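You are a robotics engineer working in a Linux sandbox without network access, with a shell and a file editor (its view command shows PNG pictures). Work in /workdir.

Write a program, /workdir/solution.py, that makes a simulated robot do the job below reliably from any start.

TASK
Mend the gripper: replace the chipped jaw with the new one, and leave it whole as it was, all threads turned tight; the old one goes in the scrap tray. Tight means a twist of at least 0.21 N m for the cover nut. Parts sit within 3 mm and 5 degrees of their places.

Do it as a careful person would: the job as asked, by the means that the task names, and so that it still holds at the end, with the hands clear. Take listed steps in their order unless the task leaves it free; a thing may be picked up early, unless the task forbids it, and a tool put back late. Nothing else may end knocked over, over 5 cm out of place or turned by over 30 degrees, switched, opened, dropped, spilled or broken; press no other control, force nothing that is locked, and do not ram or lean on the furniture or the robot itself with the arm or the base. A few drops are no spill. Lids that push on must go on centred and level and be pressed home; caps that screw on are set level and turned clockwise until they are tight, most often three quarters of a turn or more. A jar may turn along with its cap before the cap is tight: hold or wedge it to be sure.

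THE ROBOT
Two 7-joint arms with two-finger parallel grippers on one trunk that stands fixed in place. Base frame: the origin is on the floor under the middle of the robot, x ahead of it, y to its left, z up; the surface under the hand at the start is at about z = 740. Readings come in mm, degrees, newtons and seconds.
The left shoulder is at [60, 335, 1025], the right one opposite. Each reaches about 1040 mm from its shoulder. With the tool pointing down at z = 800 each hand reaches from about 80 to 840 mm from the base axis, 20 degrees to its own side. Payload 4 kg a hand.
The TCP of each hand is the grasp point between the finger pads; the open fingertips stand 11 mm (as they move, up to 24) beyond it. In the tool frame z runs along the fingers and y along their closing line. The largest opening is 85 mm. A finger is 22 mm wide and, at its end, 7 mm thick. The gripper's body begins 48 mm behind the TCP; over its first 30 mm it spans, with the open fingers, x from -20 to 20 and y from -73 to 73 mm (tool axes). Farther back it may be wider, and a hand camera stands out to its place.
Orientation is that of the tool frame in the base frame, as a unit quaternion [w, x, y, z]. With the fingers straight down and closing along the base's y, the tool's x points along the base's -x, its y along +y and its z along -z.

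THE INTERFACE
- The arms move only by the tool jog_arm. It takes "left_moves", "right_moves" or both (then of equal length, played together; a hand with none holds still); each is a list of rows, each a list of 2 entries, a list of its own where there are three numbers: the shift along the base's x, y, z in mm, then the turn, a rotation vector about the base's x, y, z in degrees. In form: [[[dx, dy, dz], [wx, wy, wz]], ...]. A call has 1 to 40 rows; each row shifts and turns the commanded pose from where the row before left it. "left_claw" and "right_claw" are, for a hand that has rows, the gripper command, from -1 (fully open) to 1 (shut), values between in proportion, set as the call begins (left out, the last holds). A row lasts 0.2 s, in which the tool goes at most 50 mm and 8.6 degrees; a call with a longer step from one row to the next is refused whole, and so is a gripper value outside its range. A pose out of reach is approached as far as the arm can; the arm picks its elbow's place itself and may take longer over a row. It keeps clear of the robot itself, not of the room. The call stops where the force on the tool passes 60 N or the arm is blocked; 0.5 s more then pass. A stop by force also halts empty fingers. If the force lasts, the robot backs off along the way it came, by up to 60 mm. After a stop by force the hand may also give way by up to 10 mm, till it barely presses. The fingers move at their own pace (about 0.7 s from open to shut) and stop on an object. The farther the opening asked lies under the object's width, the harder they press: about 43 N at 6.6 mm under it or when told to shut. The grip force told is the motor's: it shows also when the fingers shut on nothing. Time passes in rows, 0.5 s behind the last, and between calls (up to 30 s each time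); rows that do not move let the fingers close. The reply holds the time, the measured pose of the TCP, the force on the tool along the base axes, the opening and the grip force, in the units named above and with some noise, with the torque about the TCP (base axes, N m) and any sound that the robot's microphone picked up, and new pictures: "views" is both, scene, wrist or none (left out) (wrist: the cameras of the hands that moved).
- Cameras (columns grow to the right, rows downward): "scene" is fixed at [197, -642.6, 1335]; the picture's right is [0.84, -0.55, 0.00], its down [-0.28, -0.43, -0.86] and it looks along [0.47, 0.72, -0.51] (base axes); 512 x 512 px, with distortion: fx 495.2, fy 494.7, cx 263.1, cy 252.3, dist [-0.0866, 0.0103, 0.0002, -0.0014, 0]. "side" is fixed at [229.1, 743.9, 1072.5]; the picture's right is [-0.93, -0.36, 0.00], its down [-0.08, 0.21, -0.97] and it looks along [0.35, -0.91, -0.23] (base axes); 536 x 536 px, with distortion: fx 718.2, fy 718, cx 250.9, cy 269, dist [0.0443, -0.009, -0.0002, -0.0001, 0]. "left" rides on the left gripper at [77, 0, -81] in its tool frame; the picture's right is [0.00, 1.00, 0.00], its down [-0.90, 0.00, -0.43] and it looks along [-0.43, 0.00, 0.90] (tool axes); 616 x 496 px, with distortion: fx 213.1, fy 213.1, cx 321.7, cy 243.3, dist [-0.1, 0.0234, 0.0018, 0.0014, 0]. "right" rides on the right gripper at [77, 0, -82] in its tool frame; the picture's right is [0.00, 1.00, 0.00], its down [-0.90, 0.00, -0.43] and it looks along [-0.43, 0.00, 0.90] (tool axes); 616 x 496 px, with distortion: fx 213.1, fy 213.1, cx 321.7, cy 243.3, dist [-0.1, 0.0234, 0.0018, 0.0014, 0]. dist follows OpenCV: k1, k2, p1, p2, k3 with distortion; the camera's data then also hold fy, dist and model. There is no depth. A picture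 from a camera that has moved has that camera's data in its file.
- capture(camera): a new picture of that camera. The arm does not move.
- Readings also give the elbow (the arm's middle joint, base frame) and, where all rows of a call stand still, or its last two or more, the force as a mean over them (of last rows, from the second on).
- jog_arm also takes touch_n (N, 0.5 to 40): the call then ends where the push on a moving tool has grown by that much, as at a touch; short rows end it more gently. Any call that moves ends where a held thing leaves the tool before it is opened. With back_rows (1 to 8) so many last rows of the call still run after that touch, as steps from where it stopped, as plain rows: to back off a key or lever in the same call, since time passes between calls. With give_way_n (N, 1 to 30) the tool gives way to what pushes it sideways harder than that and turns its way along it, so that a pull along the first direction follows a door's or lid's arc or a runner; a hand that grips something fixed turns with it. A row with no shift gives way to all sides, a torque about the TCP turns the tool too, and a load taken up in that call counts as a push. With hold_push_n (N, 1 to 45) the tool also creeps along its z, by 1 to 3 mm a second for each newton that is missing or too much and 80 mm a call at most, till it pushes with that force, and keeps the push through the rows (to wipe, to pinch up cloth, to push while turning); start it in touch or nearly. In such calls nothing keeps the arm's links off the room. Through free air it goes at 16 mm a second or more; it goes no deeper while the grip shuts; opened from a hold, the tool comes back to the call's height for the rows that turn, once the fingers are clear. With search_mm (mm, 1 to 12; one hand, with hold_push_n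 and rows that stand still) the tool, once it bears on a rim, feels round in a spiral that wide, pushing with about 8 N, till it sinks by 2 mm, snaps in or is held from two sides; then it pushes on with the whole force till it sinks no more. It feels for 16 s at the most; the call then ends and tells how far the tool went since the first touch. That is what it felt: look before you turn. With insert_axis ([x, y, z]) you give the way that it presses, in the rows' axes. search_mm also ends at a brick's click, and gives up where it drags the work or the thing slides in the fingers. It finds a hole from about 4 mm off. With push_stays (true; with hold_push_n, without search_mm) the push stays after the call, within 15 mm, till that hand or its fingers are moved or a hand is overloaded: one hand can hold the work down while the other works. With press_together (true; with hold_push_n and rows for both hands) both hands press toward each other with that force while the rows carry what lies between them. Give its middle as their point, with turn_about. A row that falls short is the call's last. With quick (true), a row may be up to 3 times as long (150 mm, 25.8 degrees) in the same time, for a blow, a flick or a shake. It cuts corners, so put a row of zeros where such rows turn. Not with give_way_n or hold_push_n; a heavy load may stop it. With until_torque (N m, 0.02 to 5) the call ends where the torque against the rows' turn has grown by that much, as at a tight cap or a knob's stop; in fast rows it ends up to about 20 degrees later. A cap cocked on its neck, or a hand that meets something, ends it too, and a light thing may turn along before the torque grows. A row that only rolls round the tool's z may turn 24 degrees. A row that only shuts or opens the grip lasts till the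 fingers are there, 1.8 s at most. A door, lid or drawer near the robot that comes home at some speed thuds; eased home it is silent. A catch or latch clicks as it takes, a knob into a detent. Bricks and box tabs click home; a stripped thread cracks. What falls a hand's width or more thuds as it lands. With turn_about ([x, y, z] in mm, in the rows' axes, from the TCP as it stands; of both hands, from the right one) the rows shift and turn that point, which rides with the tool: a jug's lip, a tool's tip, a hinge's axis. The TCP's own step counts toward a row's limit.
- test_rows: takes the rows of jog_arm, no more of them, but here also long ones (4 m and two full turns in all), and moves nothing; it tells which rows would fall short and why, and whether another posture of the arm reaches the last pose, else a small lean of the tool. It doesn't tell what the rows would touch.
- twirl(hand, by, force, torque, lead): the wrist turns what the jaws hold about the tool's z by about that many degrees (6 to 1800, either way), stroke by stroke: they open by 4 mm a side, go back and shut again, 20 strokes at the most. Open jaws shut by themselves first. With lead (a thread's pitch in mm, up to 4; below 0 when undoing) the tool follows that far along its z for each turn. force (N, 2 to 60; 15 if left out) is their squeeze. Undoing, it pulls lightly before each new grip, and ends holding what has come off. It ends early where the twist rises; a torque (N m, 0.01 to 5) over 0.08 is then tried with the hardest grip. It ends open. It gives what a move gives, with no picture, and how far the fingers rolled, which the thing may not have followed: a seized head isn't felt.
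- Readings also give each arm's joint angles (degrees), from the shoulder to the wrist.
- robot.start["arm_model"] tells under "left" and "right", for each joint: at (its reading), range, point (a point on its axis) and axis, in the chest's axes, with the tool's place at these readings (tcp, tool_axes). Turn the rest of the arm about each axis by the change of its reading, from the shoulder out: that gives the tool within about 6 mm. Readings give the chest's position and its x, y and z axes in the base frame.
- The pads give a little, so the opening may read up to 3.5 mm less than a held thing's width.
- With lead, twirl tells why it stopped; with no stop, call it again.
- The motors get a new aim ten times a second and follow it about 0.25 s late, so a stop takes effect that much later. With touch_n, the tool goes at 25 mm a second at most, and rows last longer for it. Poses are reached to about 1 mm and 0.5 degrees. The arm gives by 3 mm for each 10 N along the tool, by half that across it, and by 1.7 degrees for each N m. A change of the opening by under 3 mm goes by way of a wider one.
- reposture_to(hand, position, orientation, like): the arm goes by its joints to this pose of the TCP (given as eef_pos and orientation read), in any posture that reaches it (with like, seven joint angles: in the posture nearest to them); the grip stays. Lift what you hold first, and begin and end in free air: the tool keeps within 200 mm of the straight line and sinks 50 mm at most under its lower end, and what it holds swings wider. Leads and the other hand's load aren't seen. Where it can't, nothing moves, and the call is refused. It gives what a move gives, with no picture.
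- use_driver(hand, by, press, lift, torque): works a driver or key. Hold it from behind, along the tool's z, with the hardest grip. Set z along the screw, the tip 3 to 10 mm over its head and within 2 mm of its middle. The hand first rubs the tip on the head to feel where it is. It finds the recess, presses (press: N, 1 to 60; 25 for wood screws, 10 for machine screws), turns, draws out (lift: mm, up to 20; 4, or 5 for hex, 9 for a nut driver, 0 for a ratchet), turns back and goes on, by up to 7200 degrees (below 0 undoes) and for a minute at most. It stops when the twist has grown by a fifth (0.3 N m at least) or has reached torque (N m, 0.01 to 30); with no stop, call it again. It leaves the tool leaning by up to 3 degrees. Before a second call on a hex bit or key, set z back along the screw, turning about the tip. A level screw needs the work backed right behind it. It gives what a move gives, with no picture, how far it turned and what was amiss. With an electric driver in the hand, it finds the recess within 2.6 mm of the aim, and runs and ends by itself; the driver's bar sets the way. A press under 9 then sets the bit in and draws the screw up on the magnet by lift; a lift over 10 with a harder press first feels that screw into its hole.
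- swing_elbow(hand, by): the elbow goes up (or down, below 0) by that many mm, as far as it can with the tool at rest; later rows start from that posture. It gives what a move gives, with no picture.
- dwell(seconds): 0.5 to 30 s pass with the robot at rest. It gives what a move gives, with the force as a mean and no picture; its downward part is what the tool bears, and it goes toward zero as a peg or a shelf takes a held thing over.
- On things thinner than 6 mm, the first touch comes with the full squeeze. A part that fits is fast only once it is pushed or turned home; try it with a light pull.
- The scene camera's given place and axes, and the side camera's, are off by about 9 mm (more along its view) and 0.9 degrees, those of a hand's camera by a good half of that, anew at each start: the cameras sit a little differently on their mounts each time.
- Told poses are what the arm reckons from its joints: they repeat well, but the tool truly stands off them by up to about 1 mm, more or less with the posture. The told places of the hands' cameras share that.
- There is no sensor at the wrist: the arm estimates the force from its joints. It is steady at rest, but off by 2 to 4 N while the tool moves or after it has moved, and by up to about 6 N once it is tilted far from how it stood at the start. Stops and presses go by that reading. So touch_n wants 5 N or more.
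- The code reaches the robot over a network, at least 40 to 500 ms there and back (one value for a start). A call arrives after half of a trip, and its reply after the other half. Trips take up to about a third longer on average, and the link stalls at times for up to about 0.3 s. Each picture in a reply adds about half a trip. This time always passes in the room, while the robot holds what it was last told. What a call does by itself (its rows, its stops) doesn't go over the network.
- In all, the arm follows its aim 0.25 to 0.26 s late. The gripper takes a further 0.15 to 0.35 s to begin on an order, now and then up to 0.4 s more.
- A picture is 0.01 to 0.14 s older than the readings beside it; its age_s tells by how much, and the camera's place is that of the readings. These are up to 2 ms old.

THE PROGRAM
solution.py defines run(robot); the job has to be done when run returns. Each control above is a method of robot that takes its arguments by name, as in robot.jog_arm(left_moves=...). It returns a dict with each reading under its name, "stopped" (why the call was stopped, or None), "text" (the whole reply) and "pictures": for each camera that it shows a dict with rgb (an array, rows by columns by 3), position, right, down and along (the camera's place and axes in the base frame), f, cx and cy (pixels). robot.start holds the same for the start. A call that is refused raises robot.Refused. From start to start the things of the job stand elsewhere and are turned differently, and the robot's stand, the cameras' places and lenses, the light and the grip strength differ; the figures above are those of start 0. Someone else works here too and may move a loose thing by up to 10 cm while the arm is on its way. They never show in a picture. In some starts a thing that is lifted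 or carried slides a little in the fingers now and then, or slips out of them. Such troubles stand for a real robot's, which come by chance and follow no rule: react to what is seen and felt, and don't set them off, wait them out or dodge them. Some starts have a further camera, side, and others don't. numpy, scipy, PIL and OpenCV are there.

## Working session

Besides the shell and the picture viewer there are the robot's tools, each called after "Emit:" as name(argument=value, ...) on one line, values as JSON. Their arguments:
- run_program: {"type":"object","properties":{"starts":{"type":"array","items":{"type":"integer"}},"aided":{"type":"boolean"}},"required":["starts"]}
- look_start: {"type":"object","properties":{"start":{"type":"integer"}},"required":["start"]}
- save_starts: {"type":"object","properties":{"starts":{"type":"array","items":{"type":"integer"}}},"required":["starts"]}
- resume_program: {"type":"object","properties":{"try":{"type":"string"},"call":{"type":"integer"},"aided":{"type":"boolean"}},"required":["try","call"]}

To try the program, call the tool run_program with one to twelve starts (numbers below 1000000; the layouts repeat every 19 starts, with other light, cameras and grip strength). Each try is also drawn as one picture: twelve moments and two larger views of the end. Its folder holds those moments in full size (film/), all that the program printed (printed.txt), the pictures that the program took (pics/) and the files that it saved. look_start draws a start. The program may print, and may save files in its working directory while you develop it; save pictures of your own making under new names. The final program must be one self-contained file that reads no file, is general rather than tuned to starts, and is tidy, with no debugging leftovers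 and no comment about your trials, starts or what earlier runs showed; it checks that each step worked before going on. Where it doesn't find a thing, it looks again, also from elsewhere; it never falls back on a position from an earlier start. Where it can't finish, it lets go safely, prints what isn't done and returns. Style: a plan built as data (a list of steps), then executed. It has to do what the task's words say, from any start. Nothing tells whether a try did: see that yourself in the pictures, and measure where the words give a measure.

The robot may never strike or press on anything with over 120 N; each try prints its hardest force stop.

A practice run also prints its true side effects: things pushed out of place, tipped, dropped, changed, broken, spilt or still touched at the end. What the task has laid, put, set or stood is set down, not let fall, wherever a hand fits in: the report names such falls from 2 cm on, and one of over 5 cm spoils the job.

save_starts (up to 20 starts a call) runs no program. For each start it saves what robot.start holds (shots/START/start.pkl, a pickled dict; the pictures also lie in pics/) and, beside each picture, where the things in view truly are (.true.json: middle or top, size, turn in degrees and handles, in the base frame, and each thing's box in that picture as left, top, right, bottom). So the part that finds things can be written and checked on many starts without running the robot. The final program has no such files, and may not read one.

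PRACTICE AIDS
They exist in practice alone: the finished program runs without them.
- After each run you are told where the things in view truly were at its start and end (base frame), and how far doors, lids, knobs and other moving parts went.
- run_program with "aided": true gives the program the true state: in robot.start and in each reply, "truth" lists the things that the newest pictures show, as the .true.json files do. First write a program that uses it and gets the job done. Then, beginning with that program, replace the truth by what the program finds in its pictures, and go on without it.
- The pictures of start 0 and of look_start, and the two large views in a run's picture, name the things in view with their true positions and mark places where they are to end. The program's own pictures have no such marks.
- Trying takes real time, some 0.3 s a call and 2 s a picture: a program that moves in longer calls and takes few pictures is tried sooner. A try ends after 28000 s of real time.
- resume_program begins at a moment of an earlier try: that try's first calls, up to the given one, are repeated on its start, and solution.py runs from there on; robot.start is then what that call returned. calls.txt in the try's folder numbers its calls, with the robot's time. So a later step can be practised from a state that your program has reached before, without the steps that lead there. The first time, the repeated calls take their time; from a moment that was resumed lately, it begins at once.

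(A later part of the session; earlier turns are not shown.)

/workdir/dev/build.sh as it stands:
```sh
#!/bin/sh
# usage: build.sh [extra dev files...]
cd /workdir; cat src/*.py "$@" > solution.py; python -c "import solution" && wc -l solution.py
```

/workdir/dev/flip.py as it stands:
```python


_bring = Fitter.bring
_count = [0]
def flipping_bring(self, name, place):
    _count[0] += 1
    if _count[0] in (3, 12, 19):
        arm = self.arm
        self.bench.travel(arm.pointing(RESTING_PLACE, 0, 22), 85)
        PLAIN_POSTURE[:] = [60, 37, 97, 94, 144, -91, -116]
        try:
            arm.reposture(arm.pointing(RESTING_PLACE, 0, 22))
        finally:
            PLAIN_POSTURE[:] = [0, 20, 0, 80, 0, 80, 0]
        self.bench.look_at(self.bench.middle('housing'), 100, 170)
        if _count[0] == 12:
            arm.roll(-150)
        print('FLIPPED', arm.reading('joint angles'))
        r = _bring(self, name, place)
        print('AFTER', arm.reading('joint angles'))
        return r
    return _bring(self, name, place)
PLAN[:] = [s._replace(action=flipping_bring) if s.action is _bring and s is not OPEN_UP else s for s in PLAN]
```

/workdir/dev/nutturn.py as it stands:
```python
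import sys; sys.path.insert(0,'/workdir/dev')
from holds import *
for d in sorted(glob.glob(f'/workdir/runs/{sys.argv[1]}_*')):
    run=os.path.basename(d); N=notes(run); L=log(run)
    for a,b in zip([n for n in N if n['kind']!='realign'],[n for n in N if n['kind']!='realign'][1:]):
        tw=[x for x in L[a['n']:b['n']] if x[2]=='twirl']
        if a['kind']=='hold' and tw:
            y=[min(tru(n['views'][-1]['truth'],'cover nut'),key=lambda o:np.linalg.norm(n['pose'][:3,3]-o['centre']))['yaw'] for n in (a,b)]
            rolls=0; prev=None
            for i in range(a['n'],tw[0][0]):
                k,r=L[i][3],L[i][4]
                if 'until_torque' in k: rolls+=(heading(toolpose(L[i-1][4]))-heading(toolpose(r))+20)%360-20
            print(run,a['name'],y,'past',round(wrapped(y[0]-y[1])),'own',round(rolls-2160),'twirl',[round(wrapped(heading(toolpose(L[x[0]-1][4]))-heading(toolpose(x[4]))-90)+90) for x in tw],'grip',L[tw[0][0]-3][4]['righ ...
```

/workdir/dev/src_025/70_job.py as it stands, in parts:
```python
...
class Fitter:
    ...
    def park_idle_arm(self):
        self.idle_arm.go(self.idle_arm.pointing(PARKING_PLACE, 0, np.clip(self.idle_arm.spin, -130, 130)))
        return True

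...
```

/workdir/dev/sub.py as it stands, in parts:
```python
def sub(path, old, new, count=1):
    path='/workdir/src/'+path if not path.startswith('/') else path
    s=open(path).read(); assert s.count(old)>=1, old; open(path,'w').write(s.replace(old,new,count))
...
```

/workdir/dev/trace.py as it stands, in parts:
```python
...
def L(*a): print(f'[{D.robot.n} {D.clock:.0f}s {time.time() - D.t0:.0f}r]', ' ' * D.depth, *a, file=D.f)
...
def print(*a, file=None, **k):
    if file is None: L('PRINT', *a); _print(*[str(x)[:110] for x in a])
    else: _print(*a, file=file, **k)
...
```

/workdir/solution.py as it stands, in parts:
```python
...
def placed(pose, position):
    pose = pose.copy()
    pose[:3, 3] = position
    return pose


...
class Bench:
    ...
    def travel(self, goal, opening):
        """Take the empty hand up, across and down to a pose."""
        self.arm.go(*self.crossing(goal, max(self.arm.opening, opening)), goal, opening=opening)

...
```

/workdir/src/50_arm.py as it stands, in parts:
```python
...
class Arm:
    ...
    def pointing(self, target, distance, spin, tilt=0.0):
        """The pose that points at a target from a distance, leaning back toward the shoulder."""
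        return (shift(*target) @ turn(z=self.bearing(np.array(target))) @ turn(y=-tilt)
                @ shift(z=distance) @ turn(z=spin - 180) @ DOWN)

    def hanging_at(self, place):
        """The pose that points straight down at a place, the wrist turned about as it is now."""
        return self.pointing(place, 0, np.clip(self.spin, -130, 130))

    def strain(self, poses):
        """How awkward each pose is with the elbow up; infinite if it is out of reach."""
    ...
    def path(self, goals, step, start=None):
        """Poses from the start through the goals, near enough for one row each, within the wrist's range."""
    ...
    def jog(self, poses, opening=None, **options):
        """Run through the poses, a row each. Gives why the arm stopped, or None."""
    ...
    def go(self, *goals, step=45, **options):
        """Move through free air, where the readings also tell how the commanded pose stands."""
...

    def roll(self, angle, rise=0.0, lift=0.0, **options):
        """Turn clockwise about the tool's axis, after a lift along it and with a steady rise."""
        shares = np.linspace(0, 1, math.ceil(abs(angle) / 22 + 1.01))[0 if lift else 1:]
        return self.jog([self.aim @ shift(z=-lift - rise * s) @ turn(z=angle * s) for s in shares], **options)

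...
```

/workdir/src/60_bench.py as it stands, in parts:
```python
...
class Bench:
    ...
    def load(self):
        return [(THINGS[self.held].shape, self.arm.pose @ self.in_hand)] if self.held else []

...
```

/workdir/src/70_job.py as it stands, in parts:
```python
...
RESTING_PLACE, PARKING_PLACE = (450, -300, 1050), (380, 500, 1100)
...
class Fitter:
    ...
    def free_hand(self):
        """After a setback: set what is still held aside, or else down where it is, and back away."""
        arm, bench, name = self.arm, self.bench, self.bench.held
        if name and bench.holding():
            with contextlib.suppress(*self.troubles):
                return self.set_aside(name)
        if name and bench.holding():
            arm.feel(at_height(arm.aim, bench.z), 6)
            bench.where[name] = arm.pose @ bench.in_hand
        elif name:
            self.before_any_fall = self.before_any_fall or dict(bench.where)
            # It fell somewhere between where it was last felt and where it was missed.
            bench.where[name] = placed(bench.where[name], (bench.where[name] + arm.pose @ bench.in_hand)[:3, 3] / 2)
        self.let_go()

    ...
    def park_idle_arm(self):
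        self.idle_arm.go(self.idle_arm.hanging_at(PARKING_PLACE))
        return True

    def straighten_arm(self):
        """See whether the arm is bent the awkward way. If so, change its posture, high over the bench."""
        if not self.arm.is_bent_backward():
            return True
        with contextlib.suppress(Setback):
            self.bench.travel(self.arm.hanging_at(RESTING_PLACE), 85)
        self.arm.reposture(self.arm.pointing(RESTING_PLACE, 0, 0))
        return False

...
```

Emit:
run_program(starts=[49,64,90,152,1002], aided=true)

```text
start 49: the program ran to its end; ended at 1469 s after 549 calls; force stops 0; side effects: none; picture: runs/035_start49/film.png
truly, at the start (base frame, mm): gripper jaw middle [640.0, -165.0, 829.0], turned 90.0 degrees; new jaw middle [577.0, -412.0, 777.0], turned 138.0 degrees; gripper cover middle [640.0, -200.0, 824.0], turned -90.0 degrees; cover nut middle [596.0, -200.0, 830.0], turned -90.0 degrees; cover nut middle [684.0, -200.0, 830.0], turned -90.0 degrees; chipped jaw middle [640.0, -235.0, 829.0], turned -90.0 degrees; scrap top [660.0, 100.0, 744.0], turned -90.0 degrees; scrap tray middle [660.0, 100.0, 757.0], turned -90.0 degrees
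truly, at the end (base frame, mm): gripper jaw middle [640.0, -165.0, 829.0], turned 90.0 degrees; new jaw middle [640.0, -234.0, 829.0], turned -90.0 degrees; drive wedge middle [640.0, -200.0, 802.0], turned -90.0 degrees; gripper cover middle [639.0, -200.0, 824.0], turned -90.0 degrees; cover nut middle [596.0, -200.0, 830.0], turned -101.0 degrees; cover nut middle [684.0, -200.0, 830.0], turned -85.0 degrees; chipped jaw middle [659.0, 101.0, 781.0], turned -151.0 degrees; scrap top [660.0, 100.0, 744.0], turned -90.0 degrees
FLIPPED [37.4, 53.2, 56.9, 66.2, 137.5, -80.7, -53.6]
Setback: the wrist could not turn back.
FLIPPED [23.6, 45.5, 23.3, 65.9, 162.5, -71.4, 81.8]
AFTER [16.7, 44.2, 15.3, 66.9, -11.4, 70.4, -81.8]
FLIPPED [37.2, 53.5, 57.4, 65.7, 137.0, -81.5, -53.2]
AFTER [13.9, 39.8, 1.0, 77.4, -0.8, 62.5, 29.2]
The gripper is mended.

start 64: the program ran to its end; ended at 1590 s after 577 calls; force stops 0; side effects: none; picture: runs/035_start64/film.png
truly, at the start (base frame, mm): gripper jaw middle [590.0, -165.0, 829.0], turned 90.0 degrees; new jaw middle [378.0, -314.0, 777.0], turned 108.0 degrees; drive wedge middle [590.0, -200.0, 802.0], turned -90.0 degrees; gripper cover middle [590.0, -200.0, 824.0], turned -90.0 degrees; cover nut middle [546.0, -200.0, 830.0], turned -90.0 degrees; cover nut middle [634.0, -200.0, 830.0], turned -90.0 degrees; chipped jaw middle [590.0, -235.0, 829.0], turned -90.0 degrees; scrap top [610.0, 100.0, 744.0], turned -90.0 degrees; scrap tray middle [610.0, 100.0, 757.0], turned -90.0 degrees
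truly, at the end (base frame, mm): gripper jaw middle [590.0, -164.0, 829.0], turned 90.0 degrees; new jaw middle [590.0, -236.0, 829.0], turned -90.0 degrees; drive wedge middle [590.0, -200.0, 802.0], turned -91.0 degrees; gripper cover middle [590.0, -200.0, 824.0], turned -90.0 degrees; cover nut middle [546.0, -200.0, 830.0], turned -79.0 degrees; cover nut middle [634.0, -200.0, 830.0], turned -108.0 degrees; chipped jaw middle [600.0, 103.0, 781.0], turned -120.0 degrees; scrap top [610.0, 100.0, 744.0], turned -90.0 degrees
Setback: it found no way there; nothing moved.
FLIPPED [25.2, 39.6, 20.8, 76.6, 165.8, -67.0, 81.7]
AFTER [5.6, 28.5, -0.1, 112.3, 0.3, 39.4, -66.2]
Setback: it found no way there; nothing moved.
Setback: the first nut is no longer where it was.
The gripper is mended.

start 90: the program ran to its end; ended at 1291 s after 513 calls; force stops 0; side effects: none; picture: runs/035_start90/film.png
truly, at the start (base frame, mm): gripper jaw middle [590.0, -165.0, 829.0], turned 90.0 degrees; new jaw middle [626.0, -405.0, 777.0], turned -29.0 degrees; drive wedge middle [590.0, -200.0, 802.0], turned -90.0 degrees; gripper cover middle [590.0, -200.0, 824.0], turned -90.0 degrees; cover nut middle [546.0, -200.0, 830.0], turned -90.0 degrees; cover nut middle [634.0, -200.0, 830.0], turned -90.0 degrees; chipped jaw middle [590.0, -235.0, 829.0], turned -90.0 degrees; scrap top [610.0, 100.0, 744.0], turned -90.0 degrees; scrap tray middle [610.0, 100.0, 757.0], turned -90.0 degrees
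truly, at the end (base frame, mm): gripper jaw middle [590.0, -165.0, 829.0], turned 90.0 degrees; new jaw middle [590.0, -235.0, 829.0], turned -90.0 degrees; drive wedge middle [590.0, -200.0, 802.0], turned -90.0 degrees; gripper cover middle [589.0, -200.0, 824.0], turned -90.0 degrees; cover nut middle [546.0, -200.0, 830.0], turned -81.0 degrees; cover nut middle [634.0, -200.0, 830.0], turned -139.0 degrees; chipped jaw middle [597.0, 100.0, 781.0], turned -90.0 degrees; scrap top [610.0, 100.0, 744.0], turned -90.0 degrees
Setback: it found no way there; nothing moved.
Setback: it found no way there; nothing moved.
Setback: it found no way there; nothing moved.
The gripper is mended.

start 152: the program ran to its end; ended at 1252 s after 513 calls; force stops 0; side effects: none; picture: runs/035_start152/film.png
truly, at the start (base frame, mm): gripper jaw middle [590.0, -65.0, 829.0], turned 90.0 degrees; new jaw middle [728.0, -86.0, 777.0], turned 87.0 degrees; gripper cover middle [590.0, -100.0, 824.0], turned -90.0 degrees; cover nut middle [546.0, -100.0, 830.0], turned -90.0 degrees; cover nut middle [634.0, -100.0, 830.0], turned -90.0 degrees; chipped jaw middle [590.0, -135.0, 829.0], turned -90.0 degrees; scrap top [610.0, 200.0, 744.0], turned -90.0 degrees; scrap tray middle [610.0, 200.0, 757.0], turned -90.0 degrees
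truly, at the end (base frame, mm): gripper jaw middle [590.0, -65.0, 829.0], turned 90.0 degrees; new jaw middle [590.0, -135.0, 829.0], turned -90.0 degrees; drive wedge middle [590.0, -100.0, 802.0], turned -90.0 degrees; gripper cover middle [590.0, -99.0, 824.0], turned -90.0 degrees; cover nut middle [546.0, -100.0, 830.0], turned -78.0 degrees; cover nut middle [634.0, -100.0, 830.0], turned -88.0 degrees; chipped jaw middle [601.0, 176.0, 781.0], turned -120.0 degrees; scrap top [610.0, 200.0, 744.0], turned -90.0 degrees
FLIPPED [49.2, 51.2, 55.9, 69.9, 139.2, -78.9, -52.5]
AFTER [-8.3, 47.1, -31.5, 88.4, 28.4, 52.8, -2.8]
FLIPPED [33.8, 43.7, 21.1, 68.7, 164.5, -70.5, 81.2]
AFTER [14.7, 45.8, -17.2, 70.5, 13.5, 65.6, 27.4]
FLIPPED [49.0, 51.3, 56.1, 69.8, 138.7, -79.0, -52.5]
AFTER [59.3, 79.5, 113.1, 79.7, 97.2, -114.6, -175.3]
The gripper is mended.

start 1002: the program ran to its end; ended at 1355 s after 518 calls; force stops 0; side effects: none; picture: runs/035_start1002/film.png
truly, at the start (base frame, mm): gripper jaw middle [590.0, -165.0, 829.0], turned 90.0 degrees; new jaw middle [626.0, -405.0, 777.0], turned -29.0 degrees; gripper cover middle [590.0, -200.0, 824.0], turned -90.0 degrees; cover nut middle [546.0, -200.0, 830.0], turned -90.0 degrees; cover nut middle [634.0, -200.0, 830.0], turned -90.0 degrees; chipped jaw middle [590.0, -235.0, 829.0], turned -90.0 degrees; scrap top [610.0, 100.0, 744.0], turned -90.0 degrees; scrap tray middle [610.0, 100.0, 757.0], turned -90.0 degrees
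truly, at the end (base frame, mm): gripper jaw middle [590.0, -165.0, 829.0], turned 90.0 degrees; new jaw middle [590.0, -236.0, 829.0], turned -90.0 degrees; drive wedge middle [590.0, -200.0, 802.0], turned -90.0 degrees; gripper cover middle [590.0, -200.0, 824.0], turned -90.0 degrees; cover nut middle [546.0, -200.0, 830.0], turned -87.0 degrees; cover nut middle [634.0, -200.0, 830.0], turned -109.0 degrees; chipped jaw middle [602.0, 104.0, 781.0], turned -89.0 degrees; scrap top [610.0, 100.0, 744.0], turned -90.0 degrees
Setback: it found no way there; nothing moved.
Setback: it found no way there; nothing moved.
FLIPPED [43.2, 47.9, 58.2, 78.6, 139.7, -75.3, -50.0]
AFTER [-3.2, 48.9, -35.0, 64.7, 26.8, 74.1, 73.8]
The gripper is mended.
```

```bash
cd /workdir && python - <<'E'
import pickle,glob,numpy as np
def log(d):
    f = open(d + '/log.pkl', 'rb')
    while True:
        try: yield pickle.load(f)
        except EOFError: return
for d in ['runs/035_start49','runs/035_start152']:
    print(d); L=list(log(d)); show=set()
    for i,(n,_,name,k,r) in enumerate(L):
        if name=='reposture_to' and k['like'][0]==60: show|=set(range(i,i+7))
        if name=='reposture_to': show|={i-1,i}
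    for i in sorted(show):
        n,_,name,k,r=L[i]
        if name!='capture': print(n,name,k.get('like',''),r.get('right_eef_pos'),np.round(r.get('right_joint angles',0)),r.get('stopped'),'OOR'*('out of reach' in r['text']))
E
grep -n -i "reposture" runs/035_start152/calls.txt runs/035_start49/calls.txt
```

```text
runs/035_start49
4 jog_arm  [451.3, -299.2, 1051.9] [129. -39.  85.  93.  39.  90.  90.] None 
5 reposture_to [0, 20, 0, 80, 0, 80, 0] [450.0, -299.7, 1049.5] [ -4.  12. -10.  92.   2.  76.  -2.] None 
117 jog_arm  [449.2, -300.1, 1050.4] [-33.  18. -50.  91.  14.  77.   9.] None 
118 reposture_to [60, 37, 97, 94, 144, -91, -116] [450.4, -300.1, 1049.7] [  60.   37.   97.   94.  143.  -91. -115.] None 
119 jog_arm  [638.3, -200.3, 909.1] [ 37.  53.  57.  66. 138. -81. -54.] None 
121 jog_arm  [449.6, -300.8, 1050.3] [ 57.  22.  76.  94. 158. -81. -54.] None 
122 jog_arm  [682.5, -201.4, 909.3] [ 31.  59.  57.  52. 134. -87. -68.] None 
124 jog_arm  [682.9, -201.5, 908.6] [  36.   75.  100.   53.   96. -107. -175.] None OOR
132 jog_arm  [680.8, -198.8, 884.8] [  37.   77.  100.   55.   96. -106. -175.] None OOR
133 reposture_to [0, 20, 0, 80, 0, 80, 0] [450.3, -300.4, 1050.1] [-2. 12. -8. 92.  2. 76. -1.] None 
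315 jog_arm  [449.3, -299.3, 1049.5] [-34.  19. -52.  91.  15.  78.   7.] None 
316 reposture_to [60, 37, 97, 94, 144, -91, -116] [450.5, -299.9, 1050.5] [  60.   37.   97.   94.  144.  -91. -116.] None 
317 jog_arm  [638.7, -200.8, 907.9] [ 37.  53.  57.  66. 137. -80. -53.] None 
319 jog_arm  [638.9, -201.3, 908.6] [ 24.  46.  23.  66. 162. -71.  82.] None 
320 jog_arm  [637.7, -200.9, 908.6] [  43.   76.  105.   67.   97. -109. -175.] None OOR
321 reposture_to [0, 20, 0, 80, 0, 80, 0] [450.3, -300.0, 1050.2] [ -5.  12. -12.  92.   3.  76.  -2.] None 
322 jog_arm  [638.7, -235.4, 908.8] [ -4.  47. -28.  66.  21.  72.  77.] None 
456 jog_arm  [449.3, -300.1, 1049.3] [17. 12. 16. 93. -3. 76. 27.] None 
457 reposture_to [60, 37, 97, 94, 144, -91, -116] [449.5, -299.8, 1049.8] [  61.   37.   98.   94.  143.  -91. -115.] None 
458 jog_arm  [637.9, -200.9, 909.4] [ 37.  54.  57.  66. 137. -82. -53.] None 
460 jog_arm  [450.4, -300.6, 1049.5] [ 58.  23.  76.  94. 158. -81. -53.] None 
461 reposture_to [0, 20, 0, 80, 0, 80, 0] [450.2, -300.6, 1049.7] [ -4.  12. -10.  92.   2.  76.  -2.] None 
462 jog_arm  [513.1, -142.6, 908.7] [  3.  36. -32.  88.  21.  62.  73.] None 
runs/035_start152
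101 jog_arm  [449.6, -299.7, 1050.5] [-35.  18. -53.  91.  15.  77.   8.] None 
102 reposture_to [60, 37, 97, 94, 144, -91, -116] [450.2, -299.8, 1050.1] [  61.   37.   97.   94.  144.  -91. -116.] None 
103 jog_arm  [589.4, -99.7, 909.5] [ 49.  51.  56.  70. 139. -79. -52.] None 
105 jog_arm  [449.5, -300.1, 1049.9] [ 58.  23.  77.  94. 157. -81. -53.] None 
106 reposture_to [0, 20, 0, 80, 0, 80, 0] [450.4, -300.6, 1050.3] [ -5.  12. -12.  92.   3.  76.  -2.] None 
107 jog_arm  [633.0, -98.8, 909.8] [ 10.  52. -31.  55.  25.  78.  77.] None 
292 jog_arm  [449.5, -299.3, 1050.0] [ -6.  12. -14.  92.   3.  76.  19.] None 
293 reposture_to [60, 37, 97, 94, 144, -91, -116] [449.9, -299.9, 1050.2] [  60.   36.   97.   94.  144.  -91. -115.] None 
294 jog_arm  [590.6, -100.1, 909.4] [ 49.  51.  56.  70. 139. -79. -53.] None 
296 jog_arm  [590.9, -100.1, 909.8] [ 34.  44.  21.  69. 164. -70.  81.] None 
297 jog_arm  [590.2, -99.9, 909.0] [  54.   77.  108.   69.   97. -112. -176.] None OOR
298 reposture_to [0, 20, 0, 80, 0, 80, 0] [449.5, -299.9, 1049.9] [ -4.  12. -11.  92.   2.  76.  -2.] None 
299 jog_arm  [511.2, 60.7, 910.1] [ 44.  46.   7.  63.  -5.  72. -86.] None 
493 jog_arm  [449.6, -300.2, 1049.8] [-24.  15. -36.  91.   9.  76.  14.] None 
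494 reposture_to [60, 37, 97, 94, 144, -91, -116] [450.2, -299.6, 1050.0] [  60.   37.   97.   94.  144.  -91. -115.] None 
495 jog_arm  [590.6, -99.7, 909.4] [ 49.  51.  56.  70. 139. -79. -52.] None 
497 jog_arm  [449.8, -300.3, 1050.5] [ 58.  23.  77.  94. 157. -81. -53.] None 
498 jog_arm  [546.2, -98.5, 909.5] [ 56.  48.  59.  80. 139. -75. -58.] None 
500 jog_arm  [546.3, -98.0, 909.7] [  59.   80.  113.   80.   97. -115. -175.] None OOR
502 jog_arm  [450.3, -300.5, 1050.0] [  54.   54.  116.   94.  130. -108. -166.] None 
503 reposture_to [0, 20, 0, 80, 0, 80, 0] [450.1, -300.1, 1049.7] [-2. 12. -8. 92.  2. 76. -1.] None 
runs/035_start152/calls.txt:102:102 240.6 s reposture_to
runs/035_start152/calls.txt:106:106 257.8 s reposture_to
runs/035_start152/calls.txt:293:293 701.0 s reposture_to
runs/035_start152/calls.txt:298:298 732.6 s reposture_to
runs/035_start152/calls.txt:494:494 1195.0 s reposture_to
runs/035_start152/calls.txt:503:503 1226.4 s reposture_to
runs/035_start49/calls.txt:5:5 30.0 s reposture_to
runs/035_start49/calls.txt:118:118 330.3 s reposture_to
runs/035_start49/calls.txt:133:133 371.8 s reposture_to
runs/035_start49/calls.txt:316:316 840.6 s reposture_to
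runs/035_start49/calls.txt:321:321 871.0 s reposture_to
runs/035_start49/calls.txt:457:457 1227.2 s reposture_to
runs/035_start49/calls.txt:461:461 1245.9 s reposture_to
```

```bash
cd /workdir && python - <<'E'
import sys; sys.path.insert(0,'dev')
from sub import sub
sub('50_arm.py', '''    def hanging_at(self, place):
        """The pose that points straight down at a place, the wrist turned about as it is now."""
        return self.pointing(place, 0, np.clip(self.spin, -130, 130))

''', '')
sub('50_arm.py', '''    def roll(self, angle''', '''    def shift_to(self, position):
        """Move toward a position without turning, as far as the arm can."""
        self.jog([placed(self.aim, point) for point in np.linspace(self.aim[:3, 3], position, 24)])

    def roll(self, angle''')
sub('70_job.py', '''self.idle_arm.go(self.idle_arm.hanging_at(PARKING_PLACE))''', '''self.idle_arm.go(self.idle_arm.pointing(PARKING_PLACE, 0, np.clip(self.idle_arm.spin, -130, 130)))''')
sub('70_job.py', '''        with contextlib.suppress(Setback):
            self.bench.travel(self.arm.hanging_at(RESTING_PLACE), 85)
''', '''        self.arm.shift_to((*self.arm.aim[:2, 3], RESTING_PLACE[2]))
        self.arm.shift_to(RESTING_PLACE)
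''')
sub('70_job.py', '''        with contextlib.suppress(*self.troubles):
            self.straighten_arm()
''', '''        if not self.straighten_arm():
            return False
''')
E
dev/build.sh && cp solution.py dev/final_v4.py && diff dev/final_v3.py dev/final_v4.py; dev/build.sh dev/trace.py dev/flip.py
```

```text
1697 solution.py
966a967,970
>     def shift_to(self, position):
>         """Move toward a position without turning, as far as the arm can."""
>         self.jog([placed(self.aim, point) for point in np.linspace(self.aim[:3, 3], position, 24)])
> 
1571a1576
>         """See whether the arm is bent the awkward way. If so, change its posture, high over the bench."""
1573a1579,1580
>         self.arm.shift_to((*self.arm.aim[:2, 3], RESTING_PLACE[2]))
>         self.arm.shift_to(RESTING_PLACE)
1583a1591,1592
>         if not self.straighten_arm():
>             return False
1788 solution.py
```

Emit:
run_program(starts=[49,64,90,152,1002,1000], aided=true)

```text
start 49: the program ran to its end; ended at 1373 s after 531 calls; force stops 0; side effects: none; picture: runs/036_start49/film.png
truly, at the start (base frame, mm): gripper jaw middle [640.0, -165.0, 829.0], turned 90.0 degrees; new jaw middle [577.0, -412.0, 777.0], turned 138.0 degrees; gripper cover middle [640.0, -200.0, 824.0], turned -90.0 degrees; cover nut middle [596.0, -200.0, 830.0], turned -90.0 degrees; cover nut middle [684.0, -200.0, 830.0], turned -90.0 degrees; chipped jaw middle [640.0, -235.0, 829.0], turned -90.0 degrees; scrap top [660.0, 100.0, 744.0], turned -90.0 degrees; scrap tray middle [660.0, 100.0, 757.0], turned -90.0 degrees
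truly, at the end (base frame, mm): gripper jaw middle [640.0, -165.0, 829.0], turned 90.0 degrees; new jaw middle [640.0, -235.0, 829.0], turned -90.0 degrees; drive wedge middle [640.0, -200.0, 802.0], turned -90.0 degrees; gripper cover middle [639.0, -200.0, 824.0], turned -90.0 degrees; cover nut middle [596.0, -200.0, 830.0], turned -103.0 degrees; cover nut middle [684.0, -200.0, 830.0], turned -125.0 degrees; chipped jaw middle [660.0, 99.0, 781.0], turned -151.0 degrees; scrap top [660.0, 100.0, 744.0], turned -90.0 degrees
Setback: it found no way there; nothing moved.
FLIPPED [24.0, 45.9, 23.7, 65.2, 162.9, -72.1, 81.4]
AFTER [-1.8, 12.3, -7.4, 91.9, 1.6, 76.1, -0.7]
Setback: it found no way there; nothing moved.
The gripper is mended.

start 64: the program ran to its end; ended at 1469 s after 521 calls; force stops 0; side effects: none; picture: runs/036_start64/film.png
truly, at the start (base frame, mm): gripper jaw middle [590.0, -165.0, 829.0], turned 90.0 degrees; new jaw middle [378.0, -314.0, 777.0], turned 108.0 degrees; drive wedge middle [590.0, -200.0, 802.0], turned -90.0 degrees; gripper cover middle [590.0, -200.0, 824.0], turned -90.0 degrees; cover nut middle [546.0, -200.0, 830.0], turned -90.0 degrees; cover nut middle [634.0, -200.0, 830.0], turned -90.0 degrees; chipped jaw middle [590.0, -235.0, 829.0], turned -90.0 degrees; scrap top [610.0, 100.0, 744.0], turned -90.0 degrees; scrap tray middle [610.0, 100.0, 757.0], turned -90.0 degrees
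truly, at the end (base frame, mm): gripper jaw middle [590.0, -165.0, 829.0], turned 90.0 degrees; new jaw middle [590.0, -234.0, 829.0], turned -90.0 degrees; drive wedge middle [590.0, -200.0, 802.0], turned -90.0 degrees; gripper cover middle [589.0, -200.0, 824.0], turned -90.0 degrees; cover nut middle [546.0, -200.0, 830.0], turned -82.0 degrees; cover nut middle [634.0, -200.0, 830.0], turned -112.0 degrees; chipped jaw middle [597.0, 99.0, 781.0], turned -89.0 degrees; scrap top [610.0, 100.0, 744.0], turned -90.0 degrees
Setback: the first nut slipped out of the fingers.
FLIPPED [42.6, 47.8, 57.4, 78.1, 139.8, -75.7, -50.0]
AFTER [-3.4, 12.1, -9.6, 92.3, 2.2, 75.6, -1.4]
FLIPPED [25.1, 39.2, 20.5, 77.3, 165.8, -66.0, 81.4]
AFTER [-6.4, 12.3, -13.2, 92.2, 2.9, 75.7, -1.9]
Setback: it found no way there; nothing moved.
The gripper is mended.

start 90: the program ran to its end; ended at 1503 s after 543 calls; force stops 0; side effects: none; picture: runs/036_start90/film.png
truly, at the start (base frame, mm): gripper jaw middle [590.0, -165.0, 829.0], turned 90.0 degrees; new jaw middle [626.0, -405.0, 777.0], turned -29.0 degrees; drive wedge middle [590.0, -200.0, 802.0], turned -90.0 degrees; gripper cover middle [590.0, -200.0, 824.0], turned -90.0 degrees; cover nut middle [546.0, -200.0, 830.0], turned -90.0 degrees; cover nut middle [634.0, -200.0, 830.0], turned -90.0 degrees; chipped jaw middle [590.0, -235.0, 829.0], turned -90.0 degrees; scrap top [610.0, 100.0, 744.0], turned -90.0 degrees; scrap tray middle [610.0, 100.0, 757.0], turned -90.0 degrees
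truly, at the end (base frame, mm): gripper jaw middle [590.0, -165.0, 829.0], turned 90.0 degrees; new jaw middle [590.0, -235.0, 829.0], turned -90.0 degrees; drive wedge middle [590.0, -200.0, 802.0], turned -90.0 degrees; gripper cover middle [589.0, -199.0, 824.0], turned -90.0 degrees; cover nut middle [546.0, -200.0, 830.0], turned -102.0 degrees; cover nut middle [634.0, -200.0, 830.0], turned -134.0 degrees; chipped jaw middle [597.0, 96.0, 781.0], turned -89.0 degrees; scrap top [610.0, 100.0, 744.0], turned -90.0 degrees
FLIPPED [43.5, 48.1, 58.5, 78.8, 139.3, -75.1, -49.9]
AFTER [-3.6, 12.2, -9.8, 92.1, 2.3, 75.8, -1.3]
FLIPPED [25.1, 39.3, 20.2, 77.3, 166.6, -66.0, 80.8]
AFTER [-4.5, 12.2, -10.9, 92.2, 2.3, 75.7, -1.7]
Setback: the fingers did not get hold of the second nut.
FLIPPED [42.7, 48.0, 57.7, 77.9, 139.7, -75.9, -50.0]
Setback: it found no way there; nothing moved.
Setback: it found no way there; nothing moved.
The gripper is mended.

start 152: the program ran to its end; ended at 1298 s after 519 calls; force stops 0; side effects: none; picture: runs/036_start152/film.png
truly, at the start (base frame, mm): gripper jaw middle [590.0, -65.0, 829.0], turned 90.0 degrees; new jaw middle [728.0, -86.0, 777.0], turned 87.0 degrees; gripper cover middle [590.0, -100.0, 824.0], turned -90.0 degrees; cover nut middle [546.0, -100.0, 830.0], turned -90.0 degrees; cover nut middle [634.0, -100.0, 830.0], turned -90.0 degrees; chipped jaw middle [590.0, -135.0, 829.0], turned -90.0 degrees; scrap top [610.0, 200.0, 744.0], turned -90.0 degrees; scrap tray middle [610.0, 200.0, 757.0], turned -90.0 degrees
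truly, at the end (base frame, mm): gripper jaw middle [590.0, -65.0, 829.0], turned 90.0 degrees; new jaw middle [590.0, -136.0, 829.0], turned -89.0 degrees; drive wedge middle [590.0, -100.0, 802.0], turned -90.0 degrees; gripper cover middle [590.0, -99.0, 824.0], turned -90.0 degrees; cover nut middle [546.0, -100.0, 830.0], turned -80.0 degrees; cover nut middle [634.0, -100.0, 830.0], turned -81.0 degrees; chipped jaw middle [598.0, 176.0, 781.0], turned -120.0 degrees; scrap top [610.0, 200.0, 744.0], turned -90.0 degrees
FLIPPED [49.3, 51.3, 56.4, 70.0, 138.5, -79.0, -52.6]
Setback: it found no way there; nothing moved.
FLIPPED [34.2, 43.3, 21.4, 69.5, 164.6, -69.7, 81.3]
AFTER [-4.7, 12.4, -11.0, 92.0, 2.4, 75.9, -1.6]
FLIPPED [49.2, 51.5, 56.7, 69.9, 138.3, -79.2, -52.7]
AFTER [-3.2, 12.2, -9.5, 92.2, 2.3, 75.8, -1.6]
The gripper is mended.

start 1002: the program ran to its end; ended at 1407 s after 525 calls; force stops 0; side effects: none; picture: runs/036_start1002/film.png
truly, at the start (base frame, mm): gripper jaw middle [590.0, -165.0, 829.0], turned 90.0 degrees; new jaw middle [626.0, -405.0, 777.0], turned -29.0 degrees; gripper cover middle [590.0, -200.0, 824.0], turned -90.0 degrees; cover nut middle [546.0, -200.0, 830.0], turned -90.0 degrees; cover nut middle [634.0, -200.0, 830.0], turned -90.0 degrees; chipped jaw middle [590.0, -235.0, 829.0], turned -90.0 degrees; scrap top [610.0, 100.0, 744.0], turned -90.0 degrees; scrap tray middle [610.0, 100.0, 757.0], turned -90.0 degrees
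truly, at the end (base frame, mm): gripper jaw middle [590.0, -165.0, 829.0], turned 90.0 degrees; new jaw middle [590.0, -235.0, 829.0], turned -90.0 degrees; drive wedge middle [590.0, -200.0, 802.0], turned -90.0 degrees; gripper cover middle [590.0, -200.0, 824.0], turned -90.0 degrees; cover nut middle [546.0, -200.0, 830.0], turned -98.0 degrees; cover nut middle [634.0, -200.0, 830.0], turned -107.0 degrees; chipped jaw middle [598.0, 96.0, 781.0], turned -89.0 degrees; scrap top [610.0, 100.0, 744.0], turned -90.0 degrees
FLIPPED [42.5, 47.7, 57.2, 78.1, 140.0, -75.5, -50.3]
AFTER [-1.6, 12.1, -7.6, 92.2, 2.0, 75.7, -1.3]
Setback: it found no way there; nothing moved.
FLIPPED [43.0, 48.2, 58.3, 78.3, 139.1, -75.7, -49.5]
Setback: it found no way there; nothing moved.
Setback: it found no way there; nothing moved.
The gripper is mended.

start 1000: the program ran to its end; ended at 1498 s after 543 calls; force stops 0; side effects: none; picture: runs/036_start1000/film.png
truly, at the start (base frame, mm): gripper jaw middle [590.0, -65.0, 829.0], turned 90.0 degrees; new jaw middle [725.0, -26.0, 777.0], turned 96.0 degrees; gripper cover middle [590.0, -100.0, 824.0], turned -90.0 degrees; cover nut middle [546.0, -100.0, 830.0], turned -90.0 degrees; cover nut middle [634.0, -100.0, 830.0], turned -90.0 degrees; chipped jaw middle [590.0, -135.0, 829.0], turned -90.0 degrees; scrap top [610.0, 200.0, 744.0], turned -90.0 degrees; scrap tray middle [610.0, 200.0, 757.0], turned -90.0 degrees
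truly, at the end (base frame, mm): gripper jaw middle [590.0, -65.0, 829.0], turned 90.0 degrees; new jaw middle [590.0, -135.0, 829.0], turned -90.0 degrees; drive wedge middle [590.0, -100.0, 802.0], turned -90.0 degrees; gripper cover middle [589.0, -100.0, 824.0], turned -90.0 degrees; cover nut middle [546.0, -100.0, 830.0], turned -102.0 degrees; cover nut middle [634.0, -100.0, 830.0], turned -84.0 degrees; chipped jaw middle [598.0, 176.0, 781.0], turned -120.0 degrees; scrap top [610.0, 200.0, 744.0], turned -90.0 degrees
FLIPPED [49.4, 50.9, 56.2, 70.6, 138.8, -78.3, -52.5]
Setback: it found no way there; nothing moved.
Setback: the arm stopped on its way (stopped in row 12 (right hand): the held thing left the tool; the command
FLIPPED [33.8, 43.4, 20.9, 69.4, 164.9, -70.0, 81.2]
AFTER [-3.8, 12.3, -10.2, 92.1, 2.3, 75.7, -1.7]
Setback: it found no way there; nothing moved.
The gripper is mended.
```

```bash
cd /workdir && python dev/nutturn.py 036 2>/dev/null | grep -o "past [-0-9]*" | cut -c6- | sort -n | tr '\n' ' '; dev/build.sh && cmp solution.py dev/final_v4.py && awk 'length>120' solution.py | wc -l; grep -nE "truth|pickle|open\(|DEBUG|trace|imwrite" solution.py
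```

```text
31 35 35 35 36 37 38 38 39 39 40 41 1697 solution.py
0
```

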